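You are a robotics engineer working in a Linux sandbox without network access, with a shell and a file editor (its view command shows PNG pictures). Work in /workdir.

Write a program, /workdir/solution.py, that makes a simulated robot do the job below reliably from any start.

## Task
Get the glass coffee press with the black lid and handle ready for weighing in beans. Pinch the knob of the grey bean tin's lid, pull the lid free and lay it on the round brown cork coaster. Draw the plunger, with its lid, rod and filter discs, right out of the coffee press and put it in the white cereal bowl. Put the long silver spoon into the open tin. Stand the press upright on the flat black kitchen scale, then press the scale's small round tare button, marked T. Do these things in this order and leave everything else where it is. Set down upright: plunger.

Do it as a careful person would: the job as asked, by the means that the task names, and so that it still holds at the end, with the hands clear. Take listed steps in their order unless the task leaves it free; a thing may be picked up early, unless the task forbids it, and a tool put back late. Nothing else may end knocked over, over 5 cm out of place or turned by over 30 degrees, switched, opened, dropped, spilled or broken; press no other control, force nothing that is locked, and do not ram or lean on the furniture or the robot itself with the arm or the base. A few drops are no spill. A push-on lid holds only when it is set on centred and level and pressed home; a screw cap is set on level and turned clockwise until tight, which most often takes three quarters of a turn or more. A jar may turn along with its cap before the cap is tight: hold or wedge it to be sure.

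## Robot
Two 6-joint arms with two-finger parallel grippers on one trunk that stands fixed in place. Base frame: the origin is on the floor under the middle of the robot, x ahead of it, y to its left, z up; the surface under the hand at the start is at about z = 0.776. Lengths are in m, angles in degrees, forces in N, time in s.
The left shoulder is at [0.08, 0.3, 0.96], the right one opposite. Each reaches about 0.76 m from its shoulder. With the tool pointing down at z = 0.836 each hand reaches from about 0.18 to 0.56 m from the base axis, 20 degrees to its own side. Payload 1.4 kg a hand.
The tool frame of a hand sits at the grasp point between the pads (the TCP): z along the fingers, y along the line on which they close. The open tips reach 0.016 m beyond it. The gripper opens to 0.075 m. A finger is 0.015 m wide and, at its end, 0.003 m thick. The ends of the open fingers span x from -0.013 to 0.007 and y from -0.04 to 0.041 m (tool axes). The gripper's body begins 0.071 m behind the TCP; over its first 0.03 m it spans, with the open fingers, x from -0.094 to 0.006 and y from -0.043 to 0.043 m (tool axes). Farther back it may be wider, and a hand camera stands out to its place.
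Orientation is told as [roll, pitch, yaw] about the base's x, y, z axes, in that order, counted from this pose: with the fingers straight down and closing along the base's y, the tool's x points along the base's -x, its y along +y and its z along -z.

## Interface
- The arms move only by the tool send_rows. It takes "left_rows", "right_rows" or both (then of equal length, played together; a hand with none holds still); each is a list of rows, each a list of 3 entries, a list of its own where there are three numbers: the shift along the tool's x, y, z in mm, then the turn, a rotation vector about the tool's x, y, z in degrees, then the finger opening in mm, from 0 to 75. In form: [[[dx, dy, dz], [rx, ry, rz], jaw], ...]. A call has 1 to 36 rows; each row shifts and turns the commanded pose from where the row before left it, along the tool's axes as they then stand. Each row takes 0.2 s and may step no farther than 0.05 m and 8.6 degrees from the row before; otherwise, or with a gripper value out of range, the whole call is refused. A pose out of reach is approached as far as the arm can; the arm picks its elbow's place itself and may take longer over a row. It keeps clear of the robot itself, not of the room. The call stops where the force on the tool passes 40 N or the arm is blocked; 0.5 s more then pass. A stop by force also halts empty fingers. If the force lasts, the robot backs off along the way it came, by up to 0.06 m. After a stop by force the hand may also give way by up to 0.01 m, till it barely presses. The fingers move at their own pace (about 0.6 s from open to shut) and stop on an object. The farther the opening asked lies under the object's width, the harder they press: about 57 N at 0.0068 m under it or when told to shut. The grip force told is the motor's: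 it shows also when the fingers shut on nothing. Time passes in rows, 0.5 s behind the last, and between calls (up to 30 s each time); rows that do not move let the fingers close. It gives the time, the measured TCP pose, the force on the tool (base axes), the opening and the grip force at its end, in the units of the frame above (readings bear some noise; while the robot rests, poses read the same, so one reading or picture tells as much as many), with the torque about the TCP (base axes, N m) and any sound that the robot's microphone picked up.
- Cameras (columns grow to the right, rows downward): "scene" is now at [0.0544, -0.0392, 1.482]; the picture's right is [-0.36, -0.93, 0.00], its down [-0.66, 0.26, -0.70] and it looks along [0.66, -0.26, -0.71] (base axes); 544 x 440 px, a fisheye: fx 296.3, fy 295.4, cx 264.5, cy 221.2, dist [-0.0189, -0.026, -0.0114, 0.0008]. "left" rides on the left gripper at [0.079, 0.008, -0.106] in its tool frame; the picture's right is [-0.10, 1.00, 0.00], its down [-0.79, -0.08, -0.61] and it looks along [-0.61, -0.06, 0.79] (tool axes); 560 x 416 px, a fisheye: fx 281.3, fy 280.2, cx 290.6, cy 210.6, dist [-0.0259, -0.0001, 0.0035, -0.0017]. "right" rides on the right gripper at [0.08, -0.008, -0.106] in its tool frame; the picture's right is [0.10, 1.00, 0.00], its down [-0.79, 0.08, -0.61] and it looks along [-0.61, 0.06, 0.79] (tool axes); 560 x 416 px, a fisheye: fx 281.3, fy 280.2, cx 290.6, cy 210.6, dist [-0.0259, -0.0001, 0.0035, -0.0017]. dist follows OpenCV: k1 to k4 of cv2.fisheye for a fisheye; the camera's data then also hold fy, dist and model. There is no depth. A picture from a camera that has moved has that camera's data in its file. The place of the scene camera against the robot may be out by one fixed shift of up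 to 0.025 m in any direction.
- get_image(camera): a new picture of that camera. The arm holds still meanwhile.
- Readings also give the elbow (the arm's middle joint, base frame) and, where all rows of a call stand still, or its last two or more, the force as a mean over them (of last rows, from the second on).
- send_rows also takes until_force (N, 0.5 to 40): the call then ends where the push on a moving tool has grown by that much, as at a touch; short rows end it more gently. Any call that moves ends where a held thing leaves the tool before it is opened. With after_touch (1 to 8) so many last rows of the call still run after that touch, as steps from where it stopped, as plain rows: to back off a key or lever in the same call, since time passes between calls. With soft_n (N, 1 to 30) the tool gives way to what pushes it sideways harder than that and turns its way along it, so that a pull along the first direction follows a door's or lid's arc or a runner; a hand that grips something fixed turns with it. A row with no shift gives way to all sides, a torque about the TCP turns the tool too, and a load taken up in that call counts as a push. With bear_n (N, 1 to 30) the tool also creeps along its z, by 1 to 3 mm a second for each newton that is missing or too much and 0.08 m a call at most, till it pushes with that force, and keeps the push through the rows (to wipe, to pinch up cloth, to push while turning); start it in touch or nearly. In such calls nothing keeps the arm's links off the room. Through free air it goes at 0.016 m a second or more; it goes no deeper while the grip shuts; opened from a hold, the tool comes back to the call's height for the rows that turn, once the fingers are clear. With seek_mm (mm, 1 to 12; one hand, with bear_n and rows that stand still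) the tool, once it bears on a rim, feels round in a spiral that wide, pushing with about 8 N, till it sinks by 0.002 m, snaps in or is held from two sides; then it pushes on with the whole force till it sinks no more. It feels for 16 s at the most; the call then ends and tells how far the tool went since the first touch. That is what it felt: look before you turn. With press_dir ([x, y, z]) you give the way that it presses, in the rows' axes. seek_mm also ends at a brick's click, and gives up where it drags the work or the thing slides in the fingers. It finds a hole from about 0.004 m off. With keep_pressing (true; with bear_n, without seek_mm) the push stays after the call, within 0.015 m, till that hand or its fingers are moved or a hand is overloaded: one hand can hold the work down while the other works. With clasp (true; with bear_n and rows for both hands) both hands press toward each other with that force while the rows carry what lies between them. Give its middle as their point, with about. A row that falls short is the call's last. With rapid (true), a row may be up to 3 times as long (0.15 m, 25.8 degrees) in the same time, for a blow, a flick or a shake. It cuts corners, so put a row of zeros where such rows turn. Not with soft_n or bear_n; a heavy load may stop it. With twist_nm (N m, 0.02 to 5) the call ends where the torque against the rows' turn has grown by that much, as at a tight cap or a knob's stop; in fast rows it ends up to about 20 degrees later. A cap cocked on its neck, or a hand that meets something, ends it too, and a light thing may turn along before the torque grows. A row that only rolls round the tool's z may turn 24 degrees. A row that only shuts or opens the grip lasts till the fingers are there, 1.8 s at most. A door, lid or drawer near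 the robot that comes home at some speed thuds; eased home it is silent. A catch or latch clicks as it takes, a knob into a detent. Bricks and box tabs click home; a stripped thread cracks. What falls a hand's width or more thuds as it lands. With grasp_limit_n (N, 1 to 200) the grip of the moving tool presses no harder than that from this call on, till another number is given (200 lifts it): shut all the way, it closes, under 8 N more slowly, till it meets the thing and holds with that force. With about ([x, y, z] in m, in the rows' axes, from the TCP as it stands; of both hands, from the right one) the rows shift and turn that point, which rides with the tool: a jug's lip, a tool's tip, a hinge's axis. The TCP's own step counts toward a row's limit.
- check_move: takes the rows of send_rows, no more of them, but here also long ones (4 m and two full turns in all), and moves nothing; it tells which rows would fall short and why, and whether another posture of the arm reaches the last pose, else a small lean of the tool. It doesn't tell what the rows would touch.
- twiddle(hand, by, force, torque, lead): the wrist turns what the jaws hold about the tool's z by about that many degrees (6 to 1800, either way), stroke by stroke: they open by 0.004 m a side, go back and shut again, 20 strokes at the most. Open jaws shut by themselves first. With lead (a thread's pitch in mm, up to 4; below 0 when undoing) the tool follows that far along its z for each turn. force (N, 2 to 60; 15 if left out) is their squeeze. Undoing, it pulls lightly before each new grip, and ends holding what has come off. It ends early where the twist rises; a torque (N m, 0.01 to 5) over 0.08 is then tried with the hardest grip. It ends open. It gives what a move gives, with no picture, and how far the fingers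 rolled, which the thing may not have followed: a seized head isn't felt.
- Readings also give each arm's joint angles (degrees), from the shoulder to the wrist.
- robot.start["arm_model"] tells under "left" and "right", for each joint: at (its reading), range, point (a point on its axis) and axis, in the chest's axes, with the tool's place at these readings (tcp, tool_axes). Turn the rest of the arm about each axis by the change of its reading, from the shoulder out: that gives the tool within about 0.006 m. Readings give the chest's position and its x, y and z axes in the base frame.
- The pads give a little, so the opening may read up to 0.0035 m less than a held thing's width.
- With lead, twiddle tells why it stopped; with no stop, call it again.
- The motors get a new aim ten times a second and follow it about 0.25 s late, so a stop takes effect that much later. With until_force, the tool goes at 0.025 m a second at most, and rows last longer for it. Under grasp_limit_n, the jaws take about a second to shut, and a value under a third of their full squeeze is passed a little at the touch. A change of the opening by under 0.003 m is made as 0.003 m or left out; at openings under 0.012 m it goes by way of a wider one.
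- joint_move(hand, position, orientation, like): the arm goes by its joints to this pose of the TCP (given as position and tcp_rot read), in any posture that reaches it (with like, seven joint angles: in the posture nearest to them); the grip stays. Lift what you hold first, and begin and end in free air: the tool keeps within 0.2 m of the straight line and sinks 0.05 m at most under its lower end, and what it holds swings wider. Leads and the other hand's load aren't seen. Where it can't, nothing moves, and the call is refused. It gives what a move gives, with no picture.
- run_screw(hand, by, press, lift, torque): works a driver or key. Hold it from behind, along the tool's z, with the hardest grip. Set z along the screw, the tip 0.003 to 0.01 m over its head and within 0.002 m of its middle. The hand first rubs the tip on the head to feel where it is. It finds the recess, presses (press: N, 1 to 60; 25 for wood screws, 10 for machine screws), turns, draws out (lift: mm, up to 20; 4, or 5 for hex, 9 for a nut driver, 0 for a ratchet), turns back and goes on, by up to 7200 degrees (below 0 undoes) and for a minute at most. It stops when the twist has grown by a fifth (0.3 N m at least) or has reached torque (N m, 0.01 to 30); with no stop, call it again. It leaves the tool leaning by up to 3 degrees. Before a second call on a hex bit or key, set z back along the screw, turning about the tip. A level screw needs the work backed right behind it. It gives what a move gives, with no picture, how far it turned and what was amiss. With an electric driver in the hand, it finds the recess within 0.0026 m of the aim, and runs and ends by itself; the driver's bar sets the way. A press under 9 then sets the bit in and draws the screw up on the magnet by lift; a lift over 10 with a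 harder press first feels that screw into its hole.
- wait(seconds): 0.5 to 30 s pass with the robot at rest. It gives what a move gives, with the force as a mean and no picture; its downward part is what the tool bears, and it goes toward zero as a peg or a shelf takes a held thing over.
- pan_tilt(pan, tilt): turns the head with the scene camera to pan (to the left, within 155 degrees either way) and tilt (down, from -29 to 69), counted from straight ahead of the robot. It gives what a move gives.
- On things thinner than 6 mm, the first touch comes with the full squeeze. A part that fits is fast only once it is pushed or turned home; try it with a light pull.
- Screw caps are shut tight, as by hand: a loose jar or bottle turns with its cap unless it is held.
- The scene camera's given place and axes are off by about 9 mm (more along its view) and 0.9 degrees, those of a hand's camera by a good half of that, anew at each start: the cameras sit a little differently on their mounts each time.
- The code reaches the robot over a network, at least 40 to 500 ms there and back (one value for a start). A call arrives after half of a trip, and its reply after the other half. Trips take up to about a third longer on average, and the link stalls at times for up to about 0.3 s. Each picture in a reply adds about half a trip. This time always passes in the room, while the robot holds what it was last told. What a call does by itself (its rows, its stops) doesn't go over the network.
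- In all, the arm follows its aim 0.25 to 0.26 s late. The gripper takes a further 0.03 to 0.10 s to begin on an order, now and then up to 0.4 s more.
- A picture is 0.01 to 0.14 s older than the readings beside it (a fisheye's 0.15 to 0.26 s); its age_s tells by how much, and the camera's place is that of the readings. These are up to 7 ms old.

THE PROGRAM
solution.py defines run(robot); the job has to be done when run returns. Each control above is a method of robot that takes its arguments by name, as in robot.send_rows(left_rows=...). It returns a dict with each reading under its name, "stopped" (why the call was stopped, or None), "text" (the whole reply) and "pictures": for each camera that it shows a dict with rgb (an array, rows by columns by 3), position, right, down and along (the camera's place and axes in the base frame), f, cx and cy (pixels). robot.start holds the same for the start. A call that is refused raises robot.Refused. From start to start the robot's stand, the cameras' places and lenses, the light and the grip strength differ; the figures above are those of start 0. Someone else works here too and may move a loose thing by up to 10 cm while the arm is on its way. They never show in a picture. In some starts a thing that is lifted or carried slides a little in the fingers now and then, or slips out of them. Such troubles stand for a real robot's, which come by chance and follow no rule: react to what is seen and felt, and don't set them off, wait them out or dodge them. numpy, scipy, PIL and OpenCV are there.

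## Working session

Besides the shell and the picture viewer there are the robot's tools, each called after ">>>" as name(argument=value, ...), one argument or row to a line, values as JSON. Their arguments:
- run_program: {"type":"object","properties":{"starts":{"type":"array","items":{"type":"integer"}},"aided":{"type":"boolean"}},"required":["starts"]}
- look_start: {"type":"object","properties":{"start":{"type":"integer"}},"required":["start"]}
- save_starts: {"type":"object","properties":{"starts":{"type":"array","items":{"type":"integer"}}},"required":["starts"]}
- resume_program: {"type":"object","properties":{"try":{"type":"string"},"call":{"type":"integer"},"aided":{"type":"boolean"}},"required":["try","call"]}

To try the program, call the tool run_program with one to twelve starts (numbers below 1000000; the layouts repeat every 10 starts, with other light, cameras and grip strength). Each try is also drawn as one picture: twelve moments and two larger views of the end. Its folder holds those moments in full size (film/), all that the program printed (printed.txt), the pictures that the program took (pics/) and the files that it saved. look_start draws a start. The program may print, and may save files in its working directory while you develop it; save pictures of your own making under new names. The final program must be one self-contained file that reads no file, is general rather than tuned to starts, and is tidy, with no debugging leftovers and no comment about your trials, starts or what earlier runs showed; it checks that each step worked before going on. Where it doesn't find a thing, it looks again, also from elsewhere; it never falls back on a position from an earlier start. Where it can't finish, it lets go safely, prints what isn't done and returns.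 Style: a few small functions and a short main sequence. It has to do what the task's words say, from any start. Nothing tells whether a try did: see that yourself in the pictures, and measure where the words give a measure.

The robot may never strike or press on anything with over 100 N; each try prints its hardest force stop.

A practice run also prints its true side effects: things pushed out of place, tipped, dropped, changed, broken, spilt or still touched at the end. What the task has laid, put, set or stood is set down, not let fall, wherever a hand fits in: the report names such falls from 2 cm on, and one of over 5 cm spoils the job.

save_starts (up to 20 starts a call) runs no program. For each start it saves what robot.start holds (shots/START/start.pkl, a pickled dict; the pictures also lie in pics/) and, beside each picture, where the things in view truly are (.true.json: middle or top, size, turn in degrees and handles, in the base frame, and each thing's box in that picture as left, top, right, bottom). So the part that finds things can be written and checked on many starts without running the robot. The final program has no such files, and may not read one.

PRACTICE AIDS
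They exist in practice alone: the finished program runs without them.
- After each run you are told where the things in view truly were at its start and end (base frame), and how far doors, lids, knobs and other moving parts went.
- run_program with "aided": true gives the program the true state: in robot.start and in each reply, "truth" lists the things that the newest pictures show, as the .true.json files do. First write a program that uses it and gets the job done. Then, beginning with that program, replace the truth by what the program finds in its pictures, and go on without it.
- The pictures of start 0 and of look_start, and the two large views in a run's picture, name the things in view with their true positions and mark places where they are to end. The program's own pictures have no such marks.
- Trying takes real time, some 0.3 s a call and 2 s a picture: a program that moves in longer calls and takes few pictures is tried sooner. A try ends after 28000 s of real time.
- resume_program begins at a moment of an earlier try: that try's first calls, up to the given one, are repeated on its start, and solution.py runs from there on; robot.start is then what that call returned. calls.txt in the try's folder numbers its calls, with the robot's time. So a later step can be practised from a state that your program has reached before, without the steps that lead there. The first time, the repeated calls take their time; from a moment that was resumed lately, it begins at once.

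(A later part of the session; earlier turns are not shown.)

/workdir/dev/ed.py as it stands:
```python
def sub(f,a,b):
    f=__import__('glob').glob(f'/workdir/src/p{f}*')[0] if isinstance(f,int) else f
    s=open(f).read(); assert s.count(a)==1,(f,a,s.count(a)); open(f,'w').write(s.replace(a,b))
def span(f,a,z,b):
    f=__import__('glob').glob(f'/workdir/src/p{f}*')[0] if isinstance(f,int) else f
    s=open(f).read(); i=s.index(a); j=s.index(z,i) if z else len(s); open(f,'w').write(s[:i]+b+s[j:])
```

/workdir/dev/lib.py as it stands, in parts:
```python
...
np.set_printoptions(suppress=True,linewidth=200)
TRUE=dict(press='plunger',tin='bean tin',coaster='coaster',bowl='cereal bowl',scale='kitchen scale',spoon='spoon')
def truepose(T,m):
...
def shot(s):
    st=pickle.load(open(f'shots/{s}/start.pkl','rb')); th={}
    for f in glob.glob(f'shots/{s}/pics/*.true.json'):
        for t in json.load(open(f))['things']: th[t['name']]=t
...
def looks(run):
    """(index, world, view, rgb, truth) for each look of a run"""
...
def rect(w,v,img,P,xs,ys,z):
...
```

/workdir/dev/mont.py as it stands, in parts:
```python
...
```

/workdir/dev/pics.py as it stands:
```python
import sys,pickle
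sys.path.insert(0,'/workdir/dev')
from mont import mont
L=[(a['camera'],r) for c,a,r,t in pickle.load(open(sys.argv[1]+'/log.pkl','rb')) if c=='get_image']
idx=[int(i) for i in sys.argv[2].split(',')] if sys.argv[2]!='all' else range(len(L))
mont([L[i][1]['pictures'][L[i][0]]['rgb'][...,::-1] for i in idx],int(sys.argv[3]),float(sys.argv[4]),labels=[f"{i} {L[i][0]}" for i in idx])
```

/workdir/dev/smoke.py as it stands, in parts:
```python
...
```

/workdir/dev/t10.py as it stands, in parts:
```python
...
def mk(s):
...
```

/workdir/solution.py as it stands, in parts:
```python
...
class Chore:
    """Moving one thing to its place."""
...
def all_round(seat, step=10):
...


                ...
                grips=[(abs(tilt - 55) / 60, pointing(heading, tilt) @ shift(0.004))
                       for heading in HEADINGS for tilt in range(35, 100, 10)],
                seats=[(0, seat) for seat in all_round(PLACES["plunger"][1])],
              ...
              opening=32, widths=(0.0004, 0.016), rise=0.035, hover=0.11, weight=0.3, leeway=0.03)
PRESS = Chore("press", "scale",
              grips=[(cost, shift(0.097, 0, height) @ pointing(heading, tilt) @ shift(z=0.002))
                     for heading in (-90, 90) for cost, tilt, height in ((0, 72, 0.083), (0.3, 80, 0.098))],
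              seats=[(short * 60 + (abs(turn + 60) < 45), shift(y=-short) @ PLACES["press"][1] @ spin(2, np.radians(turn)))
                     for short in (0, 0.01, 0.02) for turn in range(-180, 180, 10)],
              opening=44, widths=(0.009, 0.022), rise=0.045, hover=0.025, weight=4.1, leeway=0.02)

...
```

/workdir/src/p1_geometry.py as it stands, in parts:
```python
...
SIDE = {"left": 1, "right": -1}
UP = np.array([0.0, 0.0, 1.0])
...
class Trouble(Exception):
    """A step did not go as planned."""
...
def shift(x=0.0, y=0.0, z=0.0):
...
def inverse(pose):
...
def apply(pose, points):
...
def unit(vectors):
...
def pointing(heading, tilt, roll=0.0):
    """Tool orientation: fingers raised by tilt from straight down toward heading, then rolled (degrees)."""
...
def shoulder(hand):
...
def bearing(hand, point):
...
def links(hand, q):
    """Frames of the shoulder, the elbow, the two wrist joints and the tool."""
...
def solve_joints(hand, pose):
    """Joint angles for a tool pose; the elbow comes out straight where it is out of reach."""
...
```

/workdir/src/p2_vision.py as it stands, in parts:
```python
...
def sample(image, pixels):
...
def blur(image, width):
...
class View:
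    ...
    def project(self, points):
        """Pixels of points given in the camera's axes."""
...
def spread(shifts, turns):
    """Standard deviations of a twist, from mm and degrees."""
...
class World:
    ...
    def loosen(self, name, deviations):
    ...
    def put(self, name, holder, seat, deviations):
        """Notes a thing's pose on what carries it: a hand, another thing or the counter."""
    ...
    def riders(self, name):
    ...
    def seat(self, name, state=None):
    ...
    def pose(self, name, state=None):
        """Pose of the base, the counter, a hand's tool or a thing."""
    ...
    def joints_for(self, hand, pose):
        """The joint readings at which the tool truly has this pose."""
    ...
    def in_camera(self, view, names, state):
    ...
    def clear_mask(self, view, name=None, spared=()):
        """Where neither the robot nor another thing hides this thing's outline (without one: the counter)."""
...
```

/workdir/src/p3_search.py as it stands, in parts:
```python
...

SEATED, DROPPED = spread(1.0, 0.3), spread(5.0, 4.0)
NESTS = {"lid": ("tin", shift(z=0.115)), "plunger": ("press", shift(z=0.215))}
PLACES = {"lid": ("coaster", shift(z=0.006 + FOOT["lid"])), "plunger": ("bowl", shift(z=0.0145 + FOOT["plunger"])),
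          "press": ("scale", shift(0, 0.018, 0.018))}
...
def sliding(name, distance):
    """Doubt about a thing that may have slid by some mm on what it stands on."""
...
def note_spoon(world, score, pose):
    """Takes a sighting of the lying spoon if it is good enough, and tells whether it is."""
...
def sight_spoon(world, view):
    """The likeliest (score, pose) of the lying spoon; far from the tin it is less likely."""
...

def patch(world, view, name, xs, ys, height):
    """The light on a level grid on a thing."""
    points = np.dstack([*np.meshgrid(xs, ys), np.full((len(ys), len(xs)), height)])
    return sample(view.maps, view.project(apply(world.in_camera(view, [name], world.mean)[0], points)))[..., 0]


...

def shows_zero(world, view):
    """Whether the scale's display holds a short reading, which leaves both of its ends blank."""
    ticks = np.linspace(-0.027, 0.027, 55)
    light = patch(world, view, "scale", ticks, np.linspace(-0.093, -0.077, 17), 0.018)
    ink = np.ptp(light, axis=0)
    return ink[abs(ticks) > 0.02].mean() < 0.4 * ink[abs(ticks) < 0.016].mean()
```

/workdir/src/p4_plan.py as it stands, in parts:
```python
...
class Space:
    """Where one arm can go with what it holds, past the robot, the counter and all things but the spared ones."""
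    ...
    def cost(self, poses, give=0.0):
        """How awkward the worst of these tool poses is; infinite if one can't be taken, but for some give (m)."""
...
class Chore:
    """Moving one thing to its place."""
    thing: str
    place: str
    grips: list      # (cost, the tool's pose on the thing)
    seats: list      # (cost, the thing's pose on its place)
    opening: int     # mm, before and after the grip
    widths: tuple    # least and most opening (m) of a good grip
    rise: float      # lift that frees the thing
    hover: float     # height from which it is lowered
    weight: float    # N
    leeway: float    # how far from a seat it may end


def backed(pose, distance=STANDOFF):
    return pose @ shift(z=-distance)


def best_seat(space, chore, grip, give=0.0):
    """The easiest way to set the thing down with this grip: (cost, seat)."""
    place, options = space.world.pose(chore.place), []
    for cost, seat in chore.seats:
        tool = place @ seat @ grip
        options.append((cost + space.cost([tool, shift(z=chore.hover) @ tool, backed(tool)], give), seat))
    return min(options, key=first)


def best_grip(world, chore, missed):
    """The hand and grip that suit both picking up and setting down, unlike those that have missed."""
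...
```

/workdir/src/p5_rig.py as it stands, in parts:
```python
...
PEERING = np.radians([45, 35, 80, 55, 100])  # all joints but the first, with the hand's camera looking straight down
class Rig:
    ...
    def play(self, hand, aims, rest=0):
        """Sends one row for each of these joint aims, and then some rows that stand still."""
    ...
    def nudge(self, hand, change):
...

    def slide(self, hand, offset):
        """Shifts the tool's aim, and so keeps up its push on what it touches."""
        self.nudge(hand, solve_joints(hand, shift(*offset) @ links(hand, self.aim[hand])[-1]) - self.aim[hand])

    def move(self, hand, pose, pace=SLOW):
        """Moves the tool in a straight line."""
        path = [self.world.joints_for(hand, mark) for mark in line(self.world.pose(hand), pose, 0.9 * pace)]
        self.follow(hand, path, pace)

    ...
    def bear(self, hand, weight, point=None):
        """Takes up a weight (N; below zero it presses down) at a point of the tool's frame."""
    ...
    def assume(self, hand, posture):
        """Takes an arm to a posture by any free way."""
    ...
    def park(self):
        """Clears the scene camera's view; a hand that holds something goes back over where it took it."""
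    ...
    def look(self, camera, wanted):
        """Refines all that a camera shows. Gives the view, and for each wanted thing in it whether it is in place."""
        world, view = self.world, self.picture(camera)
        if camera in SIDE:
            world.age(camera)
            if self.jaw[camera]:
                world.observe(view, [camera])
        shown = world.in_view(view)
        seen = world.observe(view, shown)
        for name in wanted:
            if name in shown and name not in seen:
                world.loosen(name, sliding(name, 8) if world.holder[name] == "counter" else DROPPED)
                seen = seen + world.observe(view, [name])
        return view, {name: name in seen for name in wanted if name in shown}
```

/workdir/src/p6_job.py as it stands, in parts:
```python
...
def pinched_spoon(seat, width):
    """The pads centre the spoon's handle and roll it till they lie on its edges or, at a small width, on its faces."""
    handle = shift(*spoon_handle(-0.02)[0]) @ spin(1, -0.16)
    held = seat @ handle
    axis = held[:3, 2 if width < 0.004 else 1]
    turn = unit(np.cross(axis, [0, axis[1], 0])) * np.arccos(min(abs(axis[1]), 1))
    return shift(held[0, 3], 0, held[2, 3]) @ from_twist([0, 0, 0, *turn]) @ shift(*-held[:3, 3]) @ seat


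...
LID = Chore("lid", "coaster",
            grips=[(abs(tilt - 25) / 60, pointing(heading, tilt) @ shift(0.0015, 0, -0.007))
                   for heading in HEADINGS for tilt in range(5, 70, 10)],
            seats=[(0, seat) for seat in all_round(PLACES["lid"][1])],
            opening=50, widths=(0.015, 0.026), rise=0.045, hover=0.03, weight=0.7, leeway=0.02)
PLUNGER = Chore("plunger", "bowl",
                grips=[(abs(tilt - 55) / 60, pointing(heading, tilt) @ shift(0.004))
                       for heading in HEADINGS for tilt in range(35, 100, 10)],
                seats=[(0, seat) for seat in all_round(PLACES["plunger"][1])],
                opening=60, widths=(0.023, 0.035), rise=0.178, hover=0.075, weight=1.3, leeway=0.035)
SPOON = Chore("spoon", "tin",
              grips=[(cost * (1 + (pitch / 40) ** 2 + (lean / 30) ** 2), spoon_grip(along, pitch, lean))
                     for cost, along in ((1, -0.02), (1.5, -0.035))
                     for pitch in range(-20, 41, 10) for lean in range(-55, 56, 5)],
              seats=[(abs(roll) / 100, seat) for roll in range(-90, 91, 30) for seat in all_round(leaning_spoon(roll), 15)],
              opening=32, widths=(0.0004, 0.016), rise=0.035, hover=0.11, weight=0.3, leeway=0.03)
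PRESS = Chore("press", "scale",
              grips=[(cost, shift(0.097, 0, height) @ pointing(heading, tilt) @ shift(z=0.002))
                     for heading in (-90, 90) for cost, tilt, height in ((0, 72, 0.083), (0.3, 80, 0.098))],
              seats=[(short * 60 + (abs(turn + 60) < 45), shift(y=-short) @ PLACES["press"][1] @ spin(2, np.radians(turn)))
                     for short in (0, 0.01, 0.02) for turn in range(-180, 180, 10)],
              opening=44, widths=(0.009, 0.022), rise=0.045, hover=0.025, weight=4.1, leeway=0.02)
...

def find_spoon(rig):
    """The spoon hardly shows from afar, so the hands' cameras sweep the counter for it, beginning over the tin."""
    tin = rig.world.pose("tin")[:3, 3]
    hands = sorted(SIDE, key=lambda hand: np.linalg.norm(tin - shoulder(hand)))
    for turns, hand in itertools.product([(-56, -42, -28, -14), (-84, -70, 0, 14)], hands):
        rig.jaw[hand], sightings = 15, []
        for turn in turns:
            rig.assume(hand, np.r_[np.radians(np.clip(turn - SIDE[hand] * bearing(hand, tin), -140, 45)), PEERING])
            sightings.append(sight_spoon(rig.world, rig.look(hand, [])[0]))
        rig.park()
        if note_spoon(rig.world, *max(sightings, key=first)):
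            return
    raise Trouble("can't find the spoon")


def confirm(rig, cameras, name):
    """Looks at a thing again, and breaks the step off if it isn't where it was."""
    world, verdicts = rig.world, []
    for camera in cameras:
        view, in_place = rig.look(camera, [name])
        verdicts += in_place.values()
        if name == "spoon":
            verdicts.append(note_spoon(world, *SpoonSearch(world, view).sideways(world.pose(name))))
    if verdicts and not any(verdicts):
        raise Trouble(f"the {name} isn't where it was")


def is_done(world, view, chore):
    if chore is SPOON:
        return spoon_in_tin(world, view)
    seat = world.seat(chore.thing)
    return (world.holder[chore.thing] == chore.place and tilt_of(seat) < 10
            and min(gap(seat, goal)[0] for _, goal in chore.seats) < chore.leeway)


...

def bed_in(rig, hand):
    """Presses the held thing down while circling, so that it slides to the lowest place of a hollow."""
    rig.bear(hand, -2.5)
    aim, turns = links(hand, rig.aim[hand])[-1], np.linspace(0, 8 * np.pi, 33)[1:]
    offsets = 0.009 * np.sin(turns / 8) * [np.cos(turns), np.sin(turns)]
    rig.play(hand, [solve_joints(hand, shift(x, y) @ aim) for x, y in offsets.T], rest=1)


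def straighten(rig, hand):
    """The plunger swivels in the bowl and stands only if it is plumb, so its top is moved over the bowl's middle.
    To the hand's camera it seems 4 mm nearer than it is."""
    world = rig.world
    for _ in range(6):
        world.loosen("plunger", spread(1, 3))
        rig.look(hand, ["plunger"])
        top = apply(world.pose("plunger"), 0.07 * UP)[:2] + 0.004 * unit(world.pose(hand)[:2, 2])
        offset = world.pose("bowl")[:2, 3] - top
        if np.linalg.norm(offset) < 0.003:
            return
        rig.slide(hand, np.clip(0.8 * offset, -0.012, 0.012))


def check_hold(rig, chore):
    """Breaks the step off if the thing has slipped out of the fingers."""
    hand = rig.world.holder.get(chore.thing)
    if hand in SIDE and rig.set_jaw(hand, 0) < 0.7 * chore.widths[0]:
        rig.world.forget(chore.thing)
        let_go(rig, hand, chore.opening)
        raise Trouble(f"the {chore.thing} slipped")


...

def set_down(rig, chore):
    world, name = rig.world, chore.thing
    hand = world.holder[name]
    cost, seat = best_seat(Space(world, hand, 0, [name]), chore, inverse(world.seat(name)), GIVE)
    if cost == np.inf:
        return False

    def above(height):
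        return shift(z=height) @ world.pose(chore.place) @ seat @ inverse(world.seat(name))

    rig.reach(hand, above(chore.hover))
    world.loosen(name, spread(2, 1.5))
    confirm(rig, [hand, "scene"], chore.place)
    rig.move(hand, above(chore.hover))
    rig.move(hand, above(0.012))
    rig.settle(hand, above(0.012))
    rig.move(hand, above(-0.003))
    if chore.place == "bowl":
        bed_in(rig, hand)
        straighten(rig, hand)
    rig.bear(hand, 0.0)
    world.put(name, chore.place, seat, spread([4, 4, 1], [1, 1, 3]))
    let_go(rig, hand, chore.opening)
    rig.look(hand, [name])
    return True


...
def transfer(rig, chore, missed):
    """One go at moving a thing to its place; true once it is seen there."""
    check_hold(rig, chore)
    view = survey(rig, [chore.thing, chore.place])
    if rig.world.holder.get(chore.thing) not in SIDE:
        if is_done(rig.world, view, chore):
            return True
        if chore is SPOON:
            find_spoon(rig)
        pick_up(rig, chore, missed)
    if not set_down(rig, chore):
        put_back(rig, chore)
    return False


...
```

View /workdir/tmp/m.png

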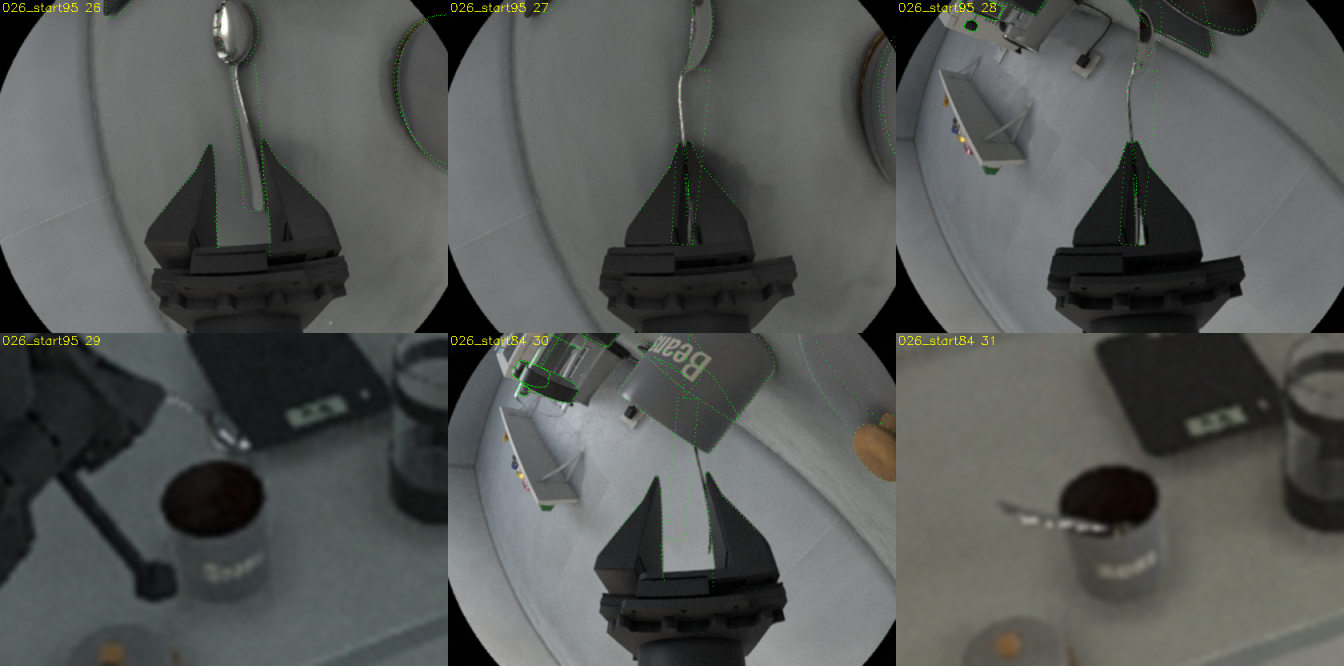

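```bash
cd /workdir && export OMP_NUM_THREADS=1; cat > dev/t25.py <<'E'
from lib import *
ims=[]
for r in sys.argv[1:]:
    out=[]
    for n,w,v,rgb,T in looks('runs/'+r):
        if n>48: break
        if w.holder.get('lid')=='coaster' and w.holder.get('plunger')=='bowl' and not any(w.riders(h) for h in SIDE) and (v.camera=='scene' or abs(v.opening[v.camera]-.015)<.002):
            ticks = np.linspace(-0.04, 0.04, 41)
            st = cv2.morphologyEx(patch(w, v, "tin", ticks, ticks, 0.09), cv2.MORPH_TOPHAT, np.ones((11, 11)))
            s=np.percentile(st[np.hypot(*np.meshgrid(ticks, ticks)) < 0.032], 97)
            C=w.in_camera(v,['tin'],w.mean)[0]; eye=inverse(C)[:3,3]-[0,0,.09]
            out.append('%d%s%s %.2f e%d'%(n,v.camera[0],'*' if w.holder.get('spoon')=='tin' else '',s,np.degrees(np.arccos(unit(eye)[2]))))
            t=np.linspace(-.1,.1,100); im=rect(w,v,rgb,w.pose('tin'),t,t,.09)[...,::-1].copy(); cv2.putText(im,out[-1],(1,10),0,.33,(0,255,255)); ims.append(im)
while len(ims)%12: ims.append(0*ims[0])
cv2.imwrite('tmp/m.png',np.vstack([np.hstack(ims[i:i+12]) for i in range(0,len(ims),12)]))
E
python3 dev/t25.py 026_start84 026_start12 026_start95 022_start19
```

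```text
(no output)
```

View /workdir/tmp/m.png

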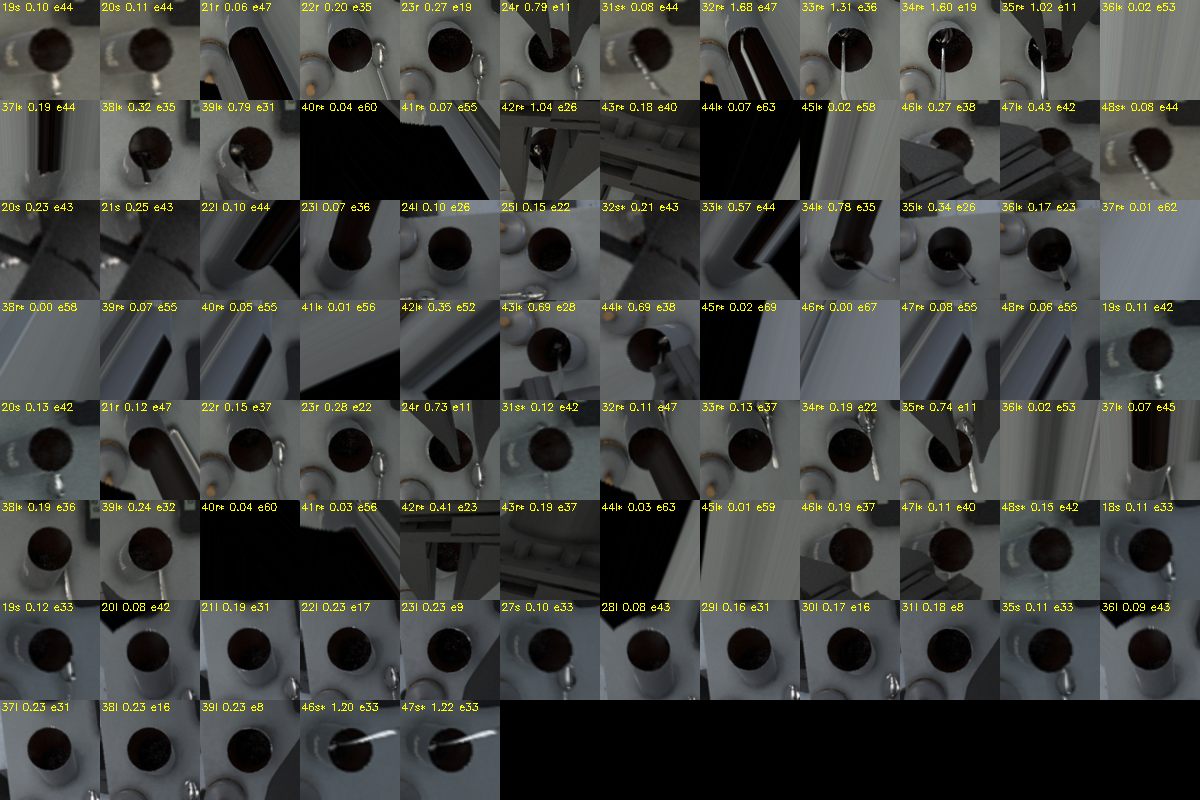

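```bash
cd /workdir && export OMP_NUM_THREADS=1; cat > dev/t26.py <<'E'
from lib import *
import collections
D=collections.defaultdict(list)
ticks = np.linspace(-0.04, 0.04, 41); R=np.hypot(*np.meshgrid(ticks, ticks))
for r in sorted(glob.glob('runs/02[026]*')):
    for n,w,v,rgb,T in looks(r):
        if n>62: break
        if w.holder.get('lid')=='coaster' and w.holder.get('plunger')=='bowl' and w.holder.get('press')=='counter' and not any(w.riders(h) for h in SIDE) and (v.camera=='scene' or abs(v.opening[v.camera]-.015)<.002):
            if np.linalg.norm(w.pose('tin')[:2,3]-T['bean tin']['centre'][:2])>.03: continue
            if rect(w,v,w.clear_mask(v,'tin',['spoon']),w.pose('tin'),ticks,ticks,.09)[R<.036].min()<.9: continue
            p=patch(w, v, "tin", ticks, ticks, 0.09); b=blur(p,1)
            th=lambda x:cv2.morphologyEx(x, cv2.MORPH_TOPHAT, np.ones((11, 11)))
            s=[np.percentile(th(p)[R<.032],97),np.percentile(th(b)[R<.037],98),np.ptp(np.percentile(b[R<.036],[50,98])),np.ptp(np.percentile(b[R<.032],[50,99]))]
            inside=T['spoon']['centre'][2]>T['bean tin']['centre'][2]
            D[v.camera=='scene',inside].append(s)
for k in sorted(D): print(k,len(D[k]),np.percentile(D[k],[0,10,30,90,100],axis=0).T.round(2).tolist())
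E
python3 dev/t26.py
```

```text
(False, False) 120 [[0.05, 0.11, 0.15, 0.25, 0.33], [0.04, 0.08, 0.1, 0.17, 0.19], [0.04, 0.13, 0.17, 0.38, 0.57], [0.04, 0.12, 0.17, 0.38, 0.56]]
(False, True) 10 [[0.17, 0.3, 0.35, 1.52, 1.6], [0.15, 0.22, 0.31, 1.23, 1.24], [0.41, 0.46, 0.58, 1.2, 1.2], [0.44, 0.48, 0.57, 1.34, 1.35]]
(True, False) 84 [[0.06, 0.09, 0.11, 0.18, 0.26], [0.06, 0.09, 0.1, 0.17, 0.21], [0.09, 0.13, 0.15, 0.35, 0.45], [0.11, 0.12, 0.16, 0.36, 0.44]]
(True, True) 33 [[0.08, 0.5, 0.57, 1.58, 1.75], [0.39, 0.41, 0.51, 1.45, 1.57], [0.55, 0.66, 0.76, 1.58, 1.63], [0.56, 0.7, 0.8, 1.64, 1.69]]
```

```bash
cd /workdir/dev && python3 - <<'E'
from ed import *
span(6,'def bed_in','def check_hold','''def bed_in(rig, hand):
    """Circles with the held thing, so that it slides down into the hollow that it is pressed on."""
    aim, turns = links(hand, rig.aim[hand])[-1], np.linspace(0, 6 * np.pi, 25)[1:]
    offsets = 0.009 * np.sin(turns / 6) * [np.cos(turns), np.sin(turns)]
    rig.play(hand, [solve_joints(hand, shift(x, y) @ aim) for x, y in offsets.T], rest=1)


def stand_plumb(rig, hand):
    """The plunger swivels in the bowl and stands only if it is plumb, so its top is moved over the bowl's middle.
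    To the hand's camera it seems 4 mm nearer than it is."""
    world = rig.world
    rig.bear(hand, -2.5)
    for _ in range(5):
        bed_in(rig, hand)
        world.loosen("plunger", spread(1, 3))
        rig.look(hand, [])
        top = apply(world.pose("plunger"), 0.07 * UP)[:2] + 0.004 * unit(world.pose(hand)[:2, 2])
        offset = world.pose("bowl")[:2, 3] - top
        if np.linalg.norm(offset) < 0.0035:
            return
        rig.slide(hand, np.clip(0.7 * offset, -0.012, 0.012))


''')
sub(6,'''        bed_in(rig, hand)
        straighten(rig, hand)
''','''        stand_plumb(rig, hand)
''')
sub(5,'''        for name in wanted:
            if name in shown and name not in seen:
                world.loosen(name, sliding(name, 8) if world.holder[name] == "counter" else DROPPED)
''','''        for name in (*wanted, *world.riders(camera)):
            if name in shown and name not in seen:
                world.loosen(name, {"counter": sliding(name, 8), camera: SLIPPED}.get(world.holder[name], DROPPED))
''')
sub(3,'SEATED, DROPPED = spread(1.0, 0.3), spread(5.0, 4.0)','SEATED, DROPPED, SLIPPED = spread(1.0, 0.3), spread(5.0, 4.0), spread([4, 4, 10], 4.0)')
sub(6,'''    check_hold(rig, chore)
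    rig.look(hand, [name])
''','''    check_hold(rig, chore)
    rig.look(hand, [])
''')
span(5,'    def slide(','    def move(','''    def slide(self, hand, offset):
        """Shifts the tool's aim, and so keeps up its push on what it touches; a stretched arm stops short."""
        change = solve_joints(hand, shift(*offset) @ links(hand, self.aim[hand])[-1]) - self.aim[hand]
        self.nudge(hand, change / max(abs(change).max() / 0.09, 1))

''')
sub(6,'shift(held[0, 3], 0, held[2, 3])','shift(held[0, 3], 0, 0.008)')
sub(4,'''    leeway: float    # how far from a seat it may end
''','''    leeway: float    # how far from a seat it may end
    slant: float = 0.0  # how much it advances along its x as it is lowered

    def lifted(self, pose, height):
        """The thing's pose at some height on its way down to this one."""
        return shift(*-height * self.slant * pose[:2, 0], height) @ pose
''')
sub(4,'''        tool = place @ seat @ grip
        options.append((cost + space.cost([tool, shift(z=chore.hover) @ tool, backed(tool)], give), seat))''','''        tool, hovering = place @ seat @ grip, chore.lifted(place @ seat, chore.hover) @ grip
        options.append((cost + space.cost([tool, hovering, backed(tool)], give), seat))''')
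sub(6,'weight=0.3, leeway=0.03)','weight=0.3, leeway=0.03, slant=0.5)')
sub(6,'return shift(z=height) @ world.pose(chore.place) @ seat @ inverse(world.seat(name))','return chore.lifted(world.pose(chore.place) @ seat, height) @ inverse(world.seat(name))')
sub(6,'''    rig.move(hand, above(0.012))
    rig.settle''','''    rig.move(hand, above(0.012))
    if world.pose(hand)[2, 3] > above(0.035)[2, 3]:
        rig.move(hand, above(chore.hover))
        return False
    rig.settle''')
sub(6,'''def set_down(rig, chore):
''','''def set_down(rig, chore):
    """Lowers the held thing onto its place and lets go; false if the place is out of reach or the way down is blocked."""
''')
span(3,'def patch(','def shows_zero','''def patch(world, view, image, name, xs, ys, height):
    """An image's values on a level grid on a thing."""
    points = np.dstack([*np.meshgrid(xs, ys), np.full((len(ys), len(xs)), height)])
    return sample(image, view.project(apply(world.in_camera(view, [name], world.mean)[0], points)))


def spoon_in_tin(world, view):
    """Whether the spoon shows as a light streak across the tin's dark mouth."""
    ticks = np.linspace(-0.04, 0.04, 41)
    mouth = np.hypot(*np.meshgrid(ticks, ticks)) < 0.037
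    light, clear = (patch(world, view, image, "tin", ticks, ticks, 0.09)
                    for image in (view.maps[..., 0], world.clear_mask(view, "tin", ["spoon"])))
    streaks = cv2.morphologyEx(blur(light, 1), cv2.MORPH_TOPHAT, np.ones((11, 11))) * clear
    return np.percentile(streaks[mouth], 98) > (0.28 if world.holder.get("spoon") == "tin" else 0.55)


''')
sub(3,'light = patch(world, view, "scale", ticks','light = patch(world, view, view.maps[..., 0], "scale", ticks')
span(6,'def find_spoon','def confirm','''def find_spoon(rig):
    """The spoon hardly shows from afar, so the hands' cameras sweep the counter for it. Gives what it is on or in."""
    world, tin = rig.world, rig.world.pose("tin")[:3, 3]
    hands = sorted(SIDE, key=lambda hand: np.linalg.norm(tin - shoulder(hand)))
    for turns, hand in itertools.product([(-56, -42, -28, -14), (-84, -70, 0, 14)], hands):
        rig.jaw[hand], sightings, in_tin = 15, [], False
        for turn in turns:
            rig.assume(hand, np.r_[np.radians(np.clip(turn - SIDE[hand] * bearing(hand, tin), -140, 45)), PEERING])
            view = rig.look(hand, [])[0]
            sightings.append(sight_spoon(world, view))
            in_tin = in_tin or spoon_in_tin(world, view)
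        rig.park()
        if note_spoon(world, *max(sightings, key=first)):
            return "counter"
        if in_tin:
            return "tin"
    raise Trouble("can't find the spoon")


''')
sub(6,'''def is_done(world, view, chore):
    if chore is SPOON:
        return spoon_in_tin(world, view)
''','''def is_done(rig, view, chore):
    world = rig.world
    if chore is SPOON:
        return spoon_in_tin(world, view) or find_spoon(rig) == "tin"
''')
sub(6,'''        if is_done(rig.world, view, chore):
            return True
        if chore is SPOON:
            find_spoon(rig)
''','''        if is_done(rig, view, chore):
            return True
''')
E
cd ..; cat > dev/t26.py <<'E'
from lib import *
import collections
D=collections.defaultdict(list); _p=np.percentile
for r in sorted(glob.glob('runs/02[026]*')):
    for n,w,v,rgb,T in looks(r):
        if n>62: break
        if w.holder.get('lid')=='coaster' and w.holder.get('plunger')=='bowl' and w.holder.get('press')=='counter' and not any(w.riders(h) for h in SIDE) and (v.camera=='scene' or abs(v.opening[v.camera]-.015)<.002):
            if np.linalg.norm(w.pose('tin')[:2,3]-T['bean tin']['centre'][:2])>.03: continue
            inside=T['spoon']['centre'][2]>T['bean tin']['centre'][2]
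            np.percentile=lambda a,b:(D[v.camera=='scene',inside].append((round(float(_p(a,b)),2),r[5:],n)),_p(a,b))[1]
            spoon_in_tin(w,v)
            if inside and v.camera!='scene': D['lying',0].append((round(float(sight_spoon(w,v)[0]),2),r[5:],n))
for k in D: print(k,len(D[k]),sorted(D[k])[:3],sorted(D[k])[-4:])
E
OMP_NUM_THREADS=1 python3 dev/t26.py
```

```text
(True, False) 88 [(0.0, '026_start12', 20), (0.0, '026_start12', 21), (0.06, '022_start20', 18)] [(0.17, '026_start16', 32), (0.17, '026_start16', 38), (0.18, '026_start16', 31), (0.21, '026_start16', 33)]
(False, False) 250 [(0.0, '020_start11', 34), (0.0, '020_start11', 35), (0.0, '020_start11', 38)] [(0.19, '026_start66', 52), (0.23, '026_start84', 24), (0.23, '026_start95', 59), (0.24, '022_start54', 31)]
(True, True) 38 [(0.0, '026_start12', 32), (0.0, '026_start12', 49), (0.0, '026_start12', 50)] [(1.45, '022_start18', 34), (1.49, '022_start18', 36), (1.54, '020_start7', 33), (1.57, '020_start7', 32)]
(False, True) 46 [(0.0, '026_start12', 33), (0.0, '026_start12', 37), (0.0, '026_start12', 38)] [(1.12, '026_start84', 33), (1.13, '026_start84', 50), (1.23, '026_start84', 51), (1.24, '026_start84', 34)]
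('lying', 0) 46 [(0.21, '026_start84', 44), (0.21, '026_start84', 61), (0.27, '026_start12', 45)] [(0.48, '026_start84', 56), (0.49, '026_start84', 33), (0.5, '026_start84', 41), (0.5, '026_start84', 58)]
```

```bash
cd /workdir && cat > dev/t27.py <<'E'
import sys; sys.argv=['','(-.02,-.035)']
from t10 import *
for s in (103,27,12,34):
    w=mk(s)
    for n,(h,q) in NESTS.items(): w.put(n,h,q,SEATED)
    for ch in (LID,PLUNGER,SPOON,PRESS):
        try:
            h,g=best_grip(w,ch,[]); c,seat=best_seat(Space(w,h,0,[ch.thing]),ch,g)
            print(s,ch.thing,h,np.round(g[:3,2],2),np.degrees(w.joints_for(h,w.pose(ch.thing)@g)).round(),np.degrees(w.joints_for(h,w.pose(ch.place)@seat@g)).round(),'%.1f'%c)
        except Trouble as e: print(s,e)
        w.put(ch.thing,ch.place,ch.seats[0][1],SEATED)
w=mk(103); B=w.pose('bowl')@PLACES['plunger'][1]
for h in SIDE:
    print(h,[(t,int(np.degrees(solve_joints(h,shift(*B[:3,3])@shift(z=dz)@pointing(bearing(h,B[:3,3]),t)@shift(.004))[2]))) for t in (75,85,95,105) for dz in (0,.075)])
print(shot(0)[0]['arm_model']['left'])
E
OMP_NUM_THREADS=1 python3 dev/t27.py | cut -c1-900
```

```text
103 lid left [ 0.3   0.3  -0.91] [ 2. 23. 96. 36. 88. -4.] [ -4.   1. 141.  13.  90.  -0.] 0.1
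103 no arm reaches both the plunger and the bowl
103 spoon left [ 0.17 -0.09 -0.98] [-30.  44.  88.  51.  79.  99.] [  4.  14. 120.  -4.  93.  -1.] 0.4
103 no arm reaches both the press and the scale
27 lid right [-0.3   0.3  -0.91] [-0. 33. 80. 42. 89. -2.] [17. 47. 74. 35. 92.  4.] 0.1
27 plunger right [-0.21  0.79 -0.57] [-25. -17. 131.  11.  92.   2.] [-52. -11. 129.   8.  95.   3.] 0.0
27 no arm reaches both the spoon and the tin
27 no arm reaches both the press and the scale
12 lid left [ 0.21  0.37 -0.91] [-57.   6. 116.  32.  89.  -1.] [-67.  -9. 148.  24. 109.  47.] 0.3
12 plunger left [ 0.68  0.68 -0.26] [-32.   8. 125. -28.  99.   2.] [-23.  44.  73. -11. 108.   5.] 0.2
12 spoon left [ 0.17 -0.09 -0.98] [-93.  42.  92.  52.  81.  83.] [-55.  -2. 138.  -5.  96.   2.] 0.4
12 press left [ 0.    0.95 -0.31] [-15.  54.  74.   7. 154.  42.] [-41.  60.  65. -13. 123.  12.] 0.4
34 lid right [-0.15  0.55 -0.82] [16. 43. 68. 34. 91.  1.] [31. 41. 88. 16. 88. -3.] 0.1
34 plunger right [ 0.    0.91 -0.42] [ -9.  17. 104.  -6.  82.  -4.] [-24.  34.  82.  -1.  86.  -2.] 0.0
34 spoon left [ 0.17  0.56 -0.81] [ 23.  75.  37.  32.  93. 109.] [ 38.  57.  66. -11.  99.  34.] 0.6
34 press right [ 0.    0.98 -0.17] [-23.  39. 117. -55.  67.  -4.] [ -6.  75.  39. -14.  94.   1.] 1.4
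left [(75, 13), (75, 13), (85, 13), (85, 13), (95, 31), (95, 13), (105, 33), (105, 22)]
right [(75, 13), (75, 13), (85, 21), (85, 13), (95, 40), (95, 21), (105, 41), (105, 35)]
{'at': [0.02, 26.69, 0.0, 93.33, 59.89, 90.44, -0.3], 'range': [[-148.0, 173.0], [-88.0, 118.0], [0.0, 0.0], [2.0, 175.0], [-88.0, 88.0], [2.0, 178.0], [-118.0, 118.0]], 'point': [[0.06, 0.3, -0.0409], [0.08, 0.3, 0.0], [0.08, 0.3, 0.0], [0.1986, 0.2999, 0.2359], [0.4407, 0.2998, 0.1652], [0.4803, 0.2998, 0.0913], [0.4409, 0.3001, 0.0559]], 'axis': [[0.0, 0.0, -1.0], [0.0004, 1.0, 0.0], [0.0, 0.0, 0.0], [0.0004, 1.0, 0.0], [0.0004, 1.0, 0.0], [1.0, -0.0004, 0.0016], [-0.0016, -0.0077, 1.0]], 'slides': [False, False, False, False, False, False, False], 'tcp': [0.3971, 0.3014, -0.0751], 'tool_axes': [[-1.0, 0.0057, -0.0015], [0.0056, 1.0, 0.0077], [0.0016, 0.0077, -1.0]]}
```

```bash
cd /workdir/dev && python3 - <<'E'
from ed import *
sub(6,'for tilt in range(35, 100, 10)','for tilt in range(35, 110, 10)')
sub(6,'''              grips=[(cost, shift(0.097, 0, height) @ pointing(heading, tilt) @ shift(z=0.002))
                     for heading in (-90, 90) for cost, tilt, height in ((0, 72, 0.083), (0.3, 80, 0.098))],
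''','''              grips=BY_HANDLE + BY_RIM,
''')
sub(6,'''PRESS = Chore(''','''BY_HANDLE = [(cost, shift(0.097, 0, height) @ pointing(heading, tilt) @ shift(z=0.002))
             for heading in (-90, 90) for cost, tilt, height in ((0, 72, 0.083), (0.3, 80, 0.098))]
BY_RIM = [(5 + tilt / 60, grip) for heading in (-90, 90) for tilt in (10, 25, 40, 55)
          for grip in all_round(shift(0.046, 0, 0.168) @ pointing(heading, tilt), 15)[3:-2]]
PRESS = Chore(''')
sub(6,'widths=(0.009, 0.022)','widths=(0.001, 0.022)')
E
cd ..; OMP_NUM_THREADS=1 python3 dev/t27.py | cut -c1-200 | head -16; cat src/p*.py dev/debug.py > solution.py && OMP_NUM_THREADS=1 python3 dev/smoke.py runs/022_start20 | tail -2 | cut -c1-200; python3 dev/pics.py runs/022_start20 33,34,35 3 0.8
```

```text
103 lid left [ 0.3   0.3  -0.91] [ 2. 23. 96. 36. 88. -4.] [ -4.   1. 141.  13.  90.  -0.] 0.1
103 plunger right [0.   0.97 0.26] [ 35.  58.  77. -59.  86.   1.] [ 23.  76.  42. -42.  94.  -1.] 1.3
103 spoon left [ 0.17 -0.09 -0.98] [-30.  44.  88.  51.  79.  99.] [  4.  14. 120.  -4.  93.  -1.] 0.4
103 no arm reaches both the press and the scale
27 lid right [-0.3   0.3  -0.91] [-0. 33. 80. 42. 89. -2.] [17. 47. 74. 35. 92.  4.] 0.1
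27 plunger right [-0.21  0.79 -0.57] [-25. -17. 131.  11.  92.   2.] [-52. -11. 129.   8.  95.   3.] 0.0
27 no arm reaches both the spoon and the tin
27 press right [-0.41  0.71 -0.57] [-21. -15. 140.   0.  83.  -5.] [-22.  40.  68.  17.  91.   1.] 0.0
12 lid left [ 0.21  0.37 -0.91] [-57.   6. 116.  32.  89.  -1.] [-67.  -9. 148.  24. 109.  47.] 0.3
12 plunger left [ 0.68  0.68 -0.26] [-32.   8. 125. -28.  99.   2.] [-23.  44.  73. -11. 108.   5.] 0.2
12 spoon left [ 0.17 -0.09 -0.98] [-93.  42.  92.  52.  81.  83.] [-55.  -2. 138.  -5.  96.   2.] 0.4
12 press left [ 0.    0.95 -0.31] [-15.  54.  74.   7. 154.  42.] [-41.  60.  65. -13. 123.  12.] 0.4
34 lid right [-0.15  0.55 -0.82] [16. 43. 68. 34. 91.  1.] [31. 41. 88. 16. 88. -3.] 0.1
34 plunger right [ 0.    0.91 -0.42] [ -9.  17. 104.  -6.  82.  -4.] [-24.  34.  82.  -1.  86.  -2.] 0.0
34 spoon left [ 0.17  0.56 -0.81] [ 23.  75.  37.  32.  93. 109.] [ 38.  57.  66. -11.  99.  34.] 0.6
34 press right [ 0.    0.98 -0.17] [-23.  39. 117. -55.  67.  -4.] [ -6.  75.  39. -14.  94.   1.] 1.4
TROUBLE no arm reaches both the press and the scale
END cpu 38diverged at 155
```

View /workdir/tmp/m.png

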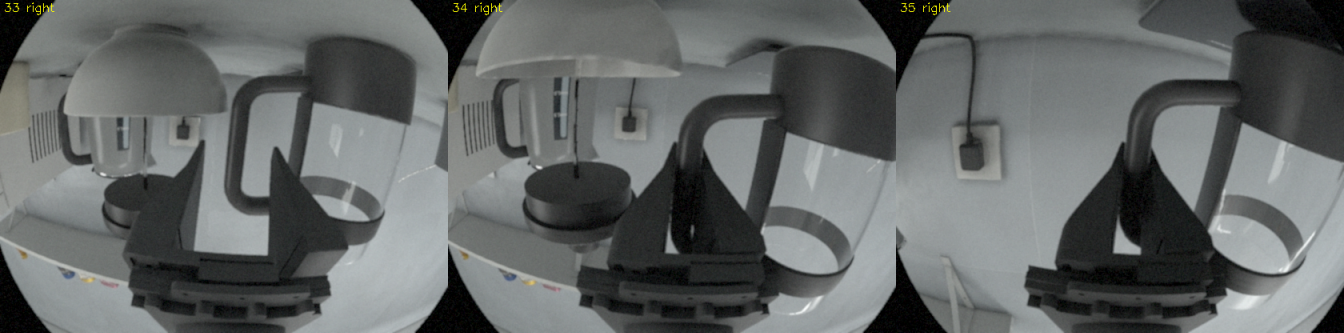

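```bash
cd /workdir && cat > dev/t28.py <<'E'
import sys; part=int(sys.argv[1]); only=sys.argv[2:]; sys.argv=['','(-.02,-.035)']
from t10 import *
import collections
rng=np.random.default_rng(part); C=collections.Counter(); F=collections.defaultdict(list)
RAD=dict(tin=[(0,.048)],coaster=[(0,.05)],spoon=[(x,.012) for x in (-.08,-.05,-.02,.01,.04,.065,.08)],press=[(0,.049),(.07,.012),(.095,.012)],bowl=[(0,.075)],scale=[(0,.11)])
def free(w,n):
    return all(np.linalg.norm(apply(w.pose(n),[a,0,0])-apply(w.pose(m),[b,0,0]))>r+q for m in RAD if m!=n and w.holder[m]=='counter' for a,r in RAD[n] for b,q in RAD[m])
for s in range(part,120,2):
    if s in (27,103): continue
    w=mk(s); far=w.pose('tin')[0,3]>.55
    for n,(h,q) in NESTS.items(): w.put(n,h,q,SEATED)
    for ch in (LID,PLUNGER,SPOON,PRESS):
      for mv in (None,NESTS.get(ch.thing,[ch.thing])[0],ch.place):
        if only and ch.thing not in only: continue
        for _ in range(50):
            u=copy.deepcopy(w); e=shift(*rng.normal(0,.005,2))
            for n in RAD:
                if u.holder[n]=='counter': u.base[n]=e@u.base[n]
            a=rng.uniform(0,6.28); d=rng.uniform(.04,.1)*np.array([np.cos(a),np.sin(a)])
            if mv: u.base[mv]=shift(*d)@u.base[mv]
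            if not mv or (free(u,mv) and u.pose(mv)[0,3]>w.pose('tin')[0,3]-.09): break
        k=(ch.thing,mv,'far' if far else ''); C[k]+=1
        try:
            h,g=best_grip(u,ch,[])
            if ch is PRESS and g[2,3]>.15: F[k].append('rim%d%s'%(s,(d*100).round().astype(int) if mv else ''))
        except Trouble: F[k].append('NONE%d%s'%(s,(d*100).round().astype(int) if mv else ''))
      w.put(ch.thing,ch.place,ch.seats[len(ch.seats)//2][1],SEATED)
for k in C:
    if F[k]: print(k,len(F[k]),'/',C[k],*F[k][:14])
E
export OMP_NUM_THREADS=1; (timeout 560 python3 dev/t28.py 0 > tmp/a0.txt 2>&1 &  timeout 560 python3 dev/t28.py 1 > tmp/a1.txt 2>&1; wait); cat tmp/a0.txt tmp/a1.txt
```

```text
('press', 'press', '') 7 / 55 rim8[-6 -3] rim26[-7 -1] rim30[-6 -2] rim60[-6  1] rim70[-5  1] rim80[-7 -2] rim88[-5 -4]
('spoon', 'spoon', 'far') 1 / 5 NONE66[ 7 -2]
('press', 'press', '') 3 / 53 rim69[-6  1] rim75[-9  1] rim119[-7 -6]
('press', 'scale', '') 1 / 53 NONE117[8 4]
('spoon', 'spoon', 'far') 1 / 5 NONE9[6 2]
('press', 'scale', 'far') 1 / 5 NONE95[9 0]
```

```bash
cd /workdir && sed -i 's/^_wrap(_G,.is_done.*/_wrap(_G,"is_done",lambda r,w,v,c:print("DONE" if r else "  not yet",c.thing))/' dev/debug.py; cat src/p*.py dev/debug.py > solution.py; echo 'PRESS.grips=BY_RIM+[(c+20,g) for c,g in BY_HANDLE]' >> solution.py
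```

```text
(no output)
```

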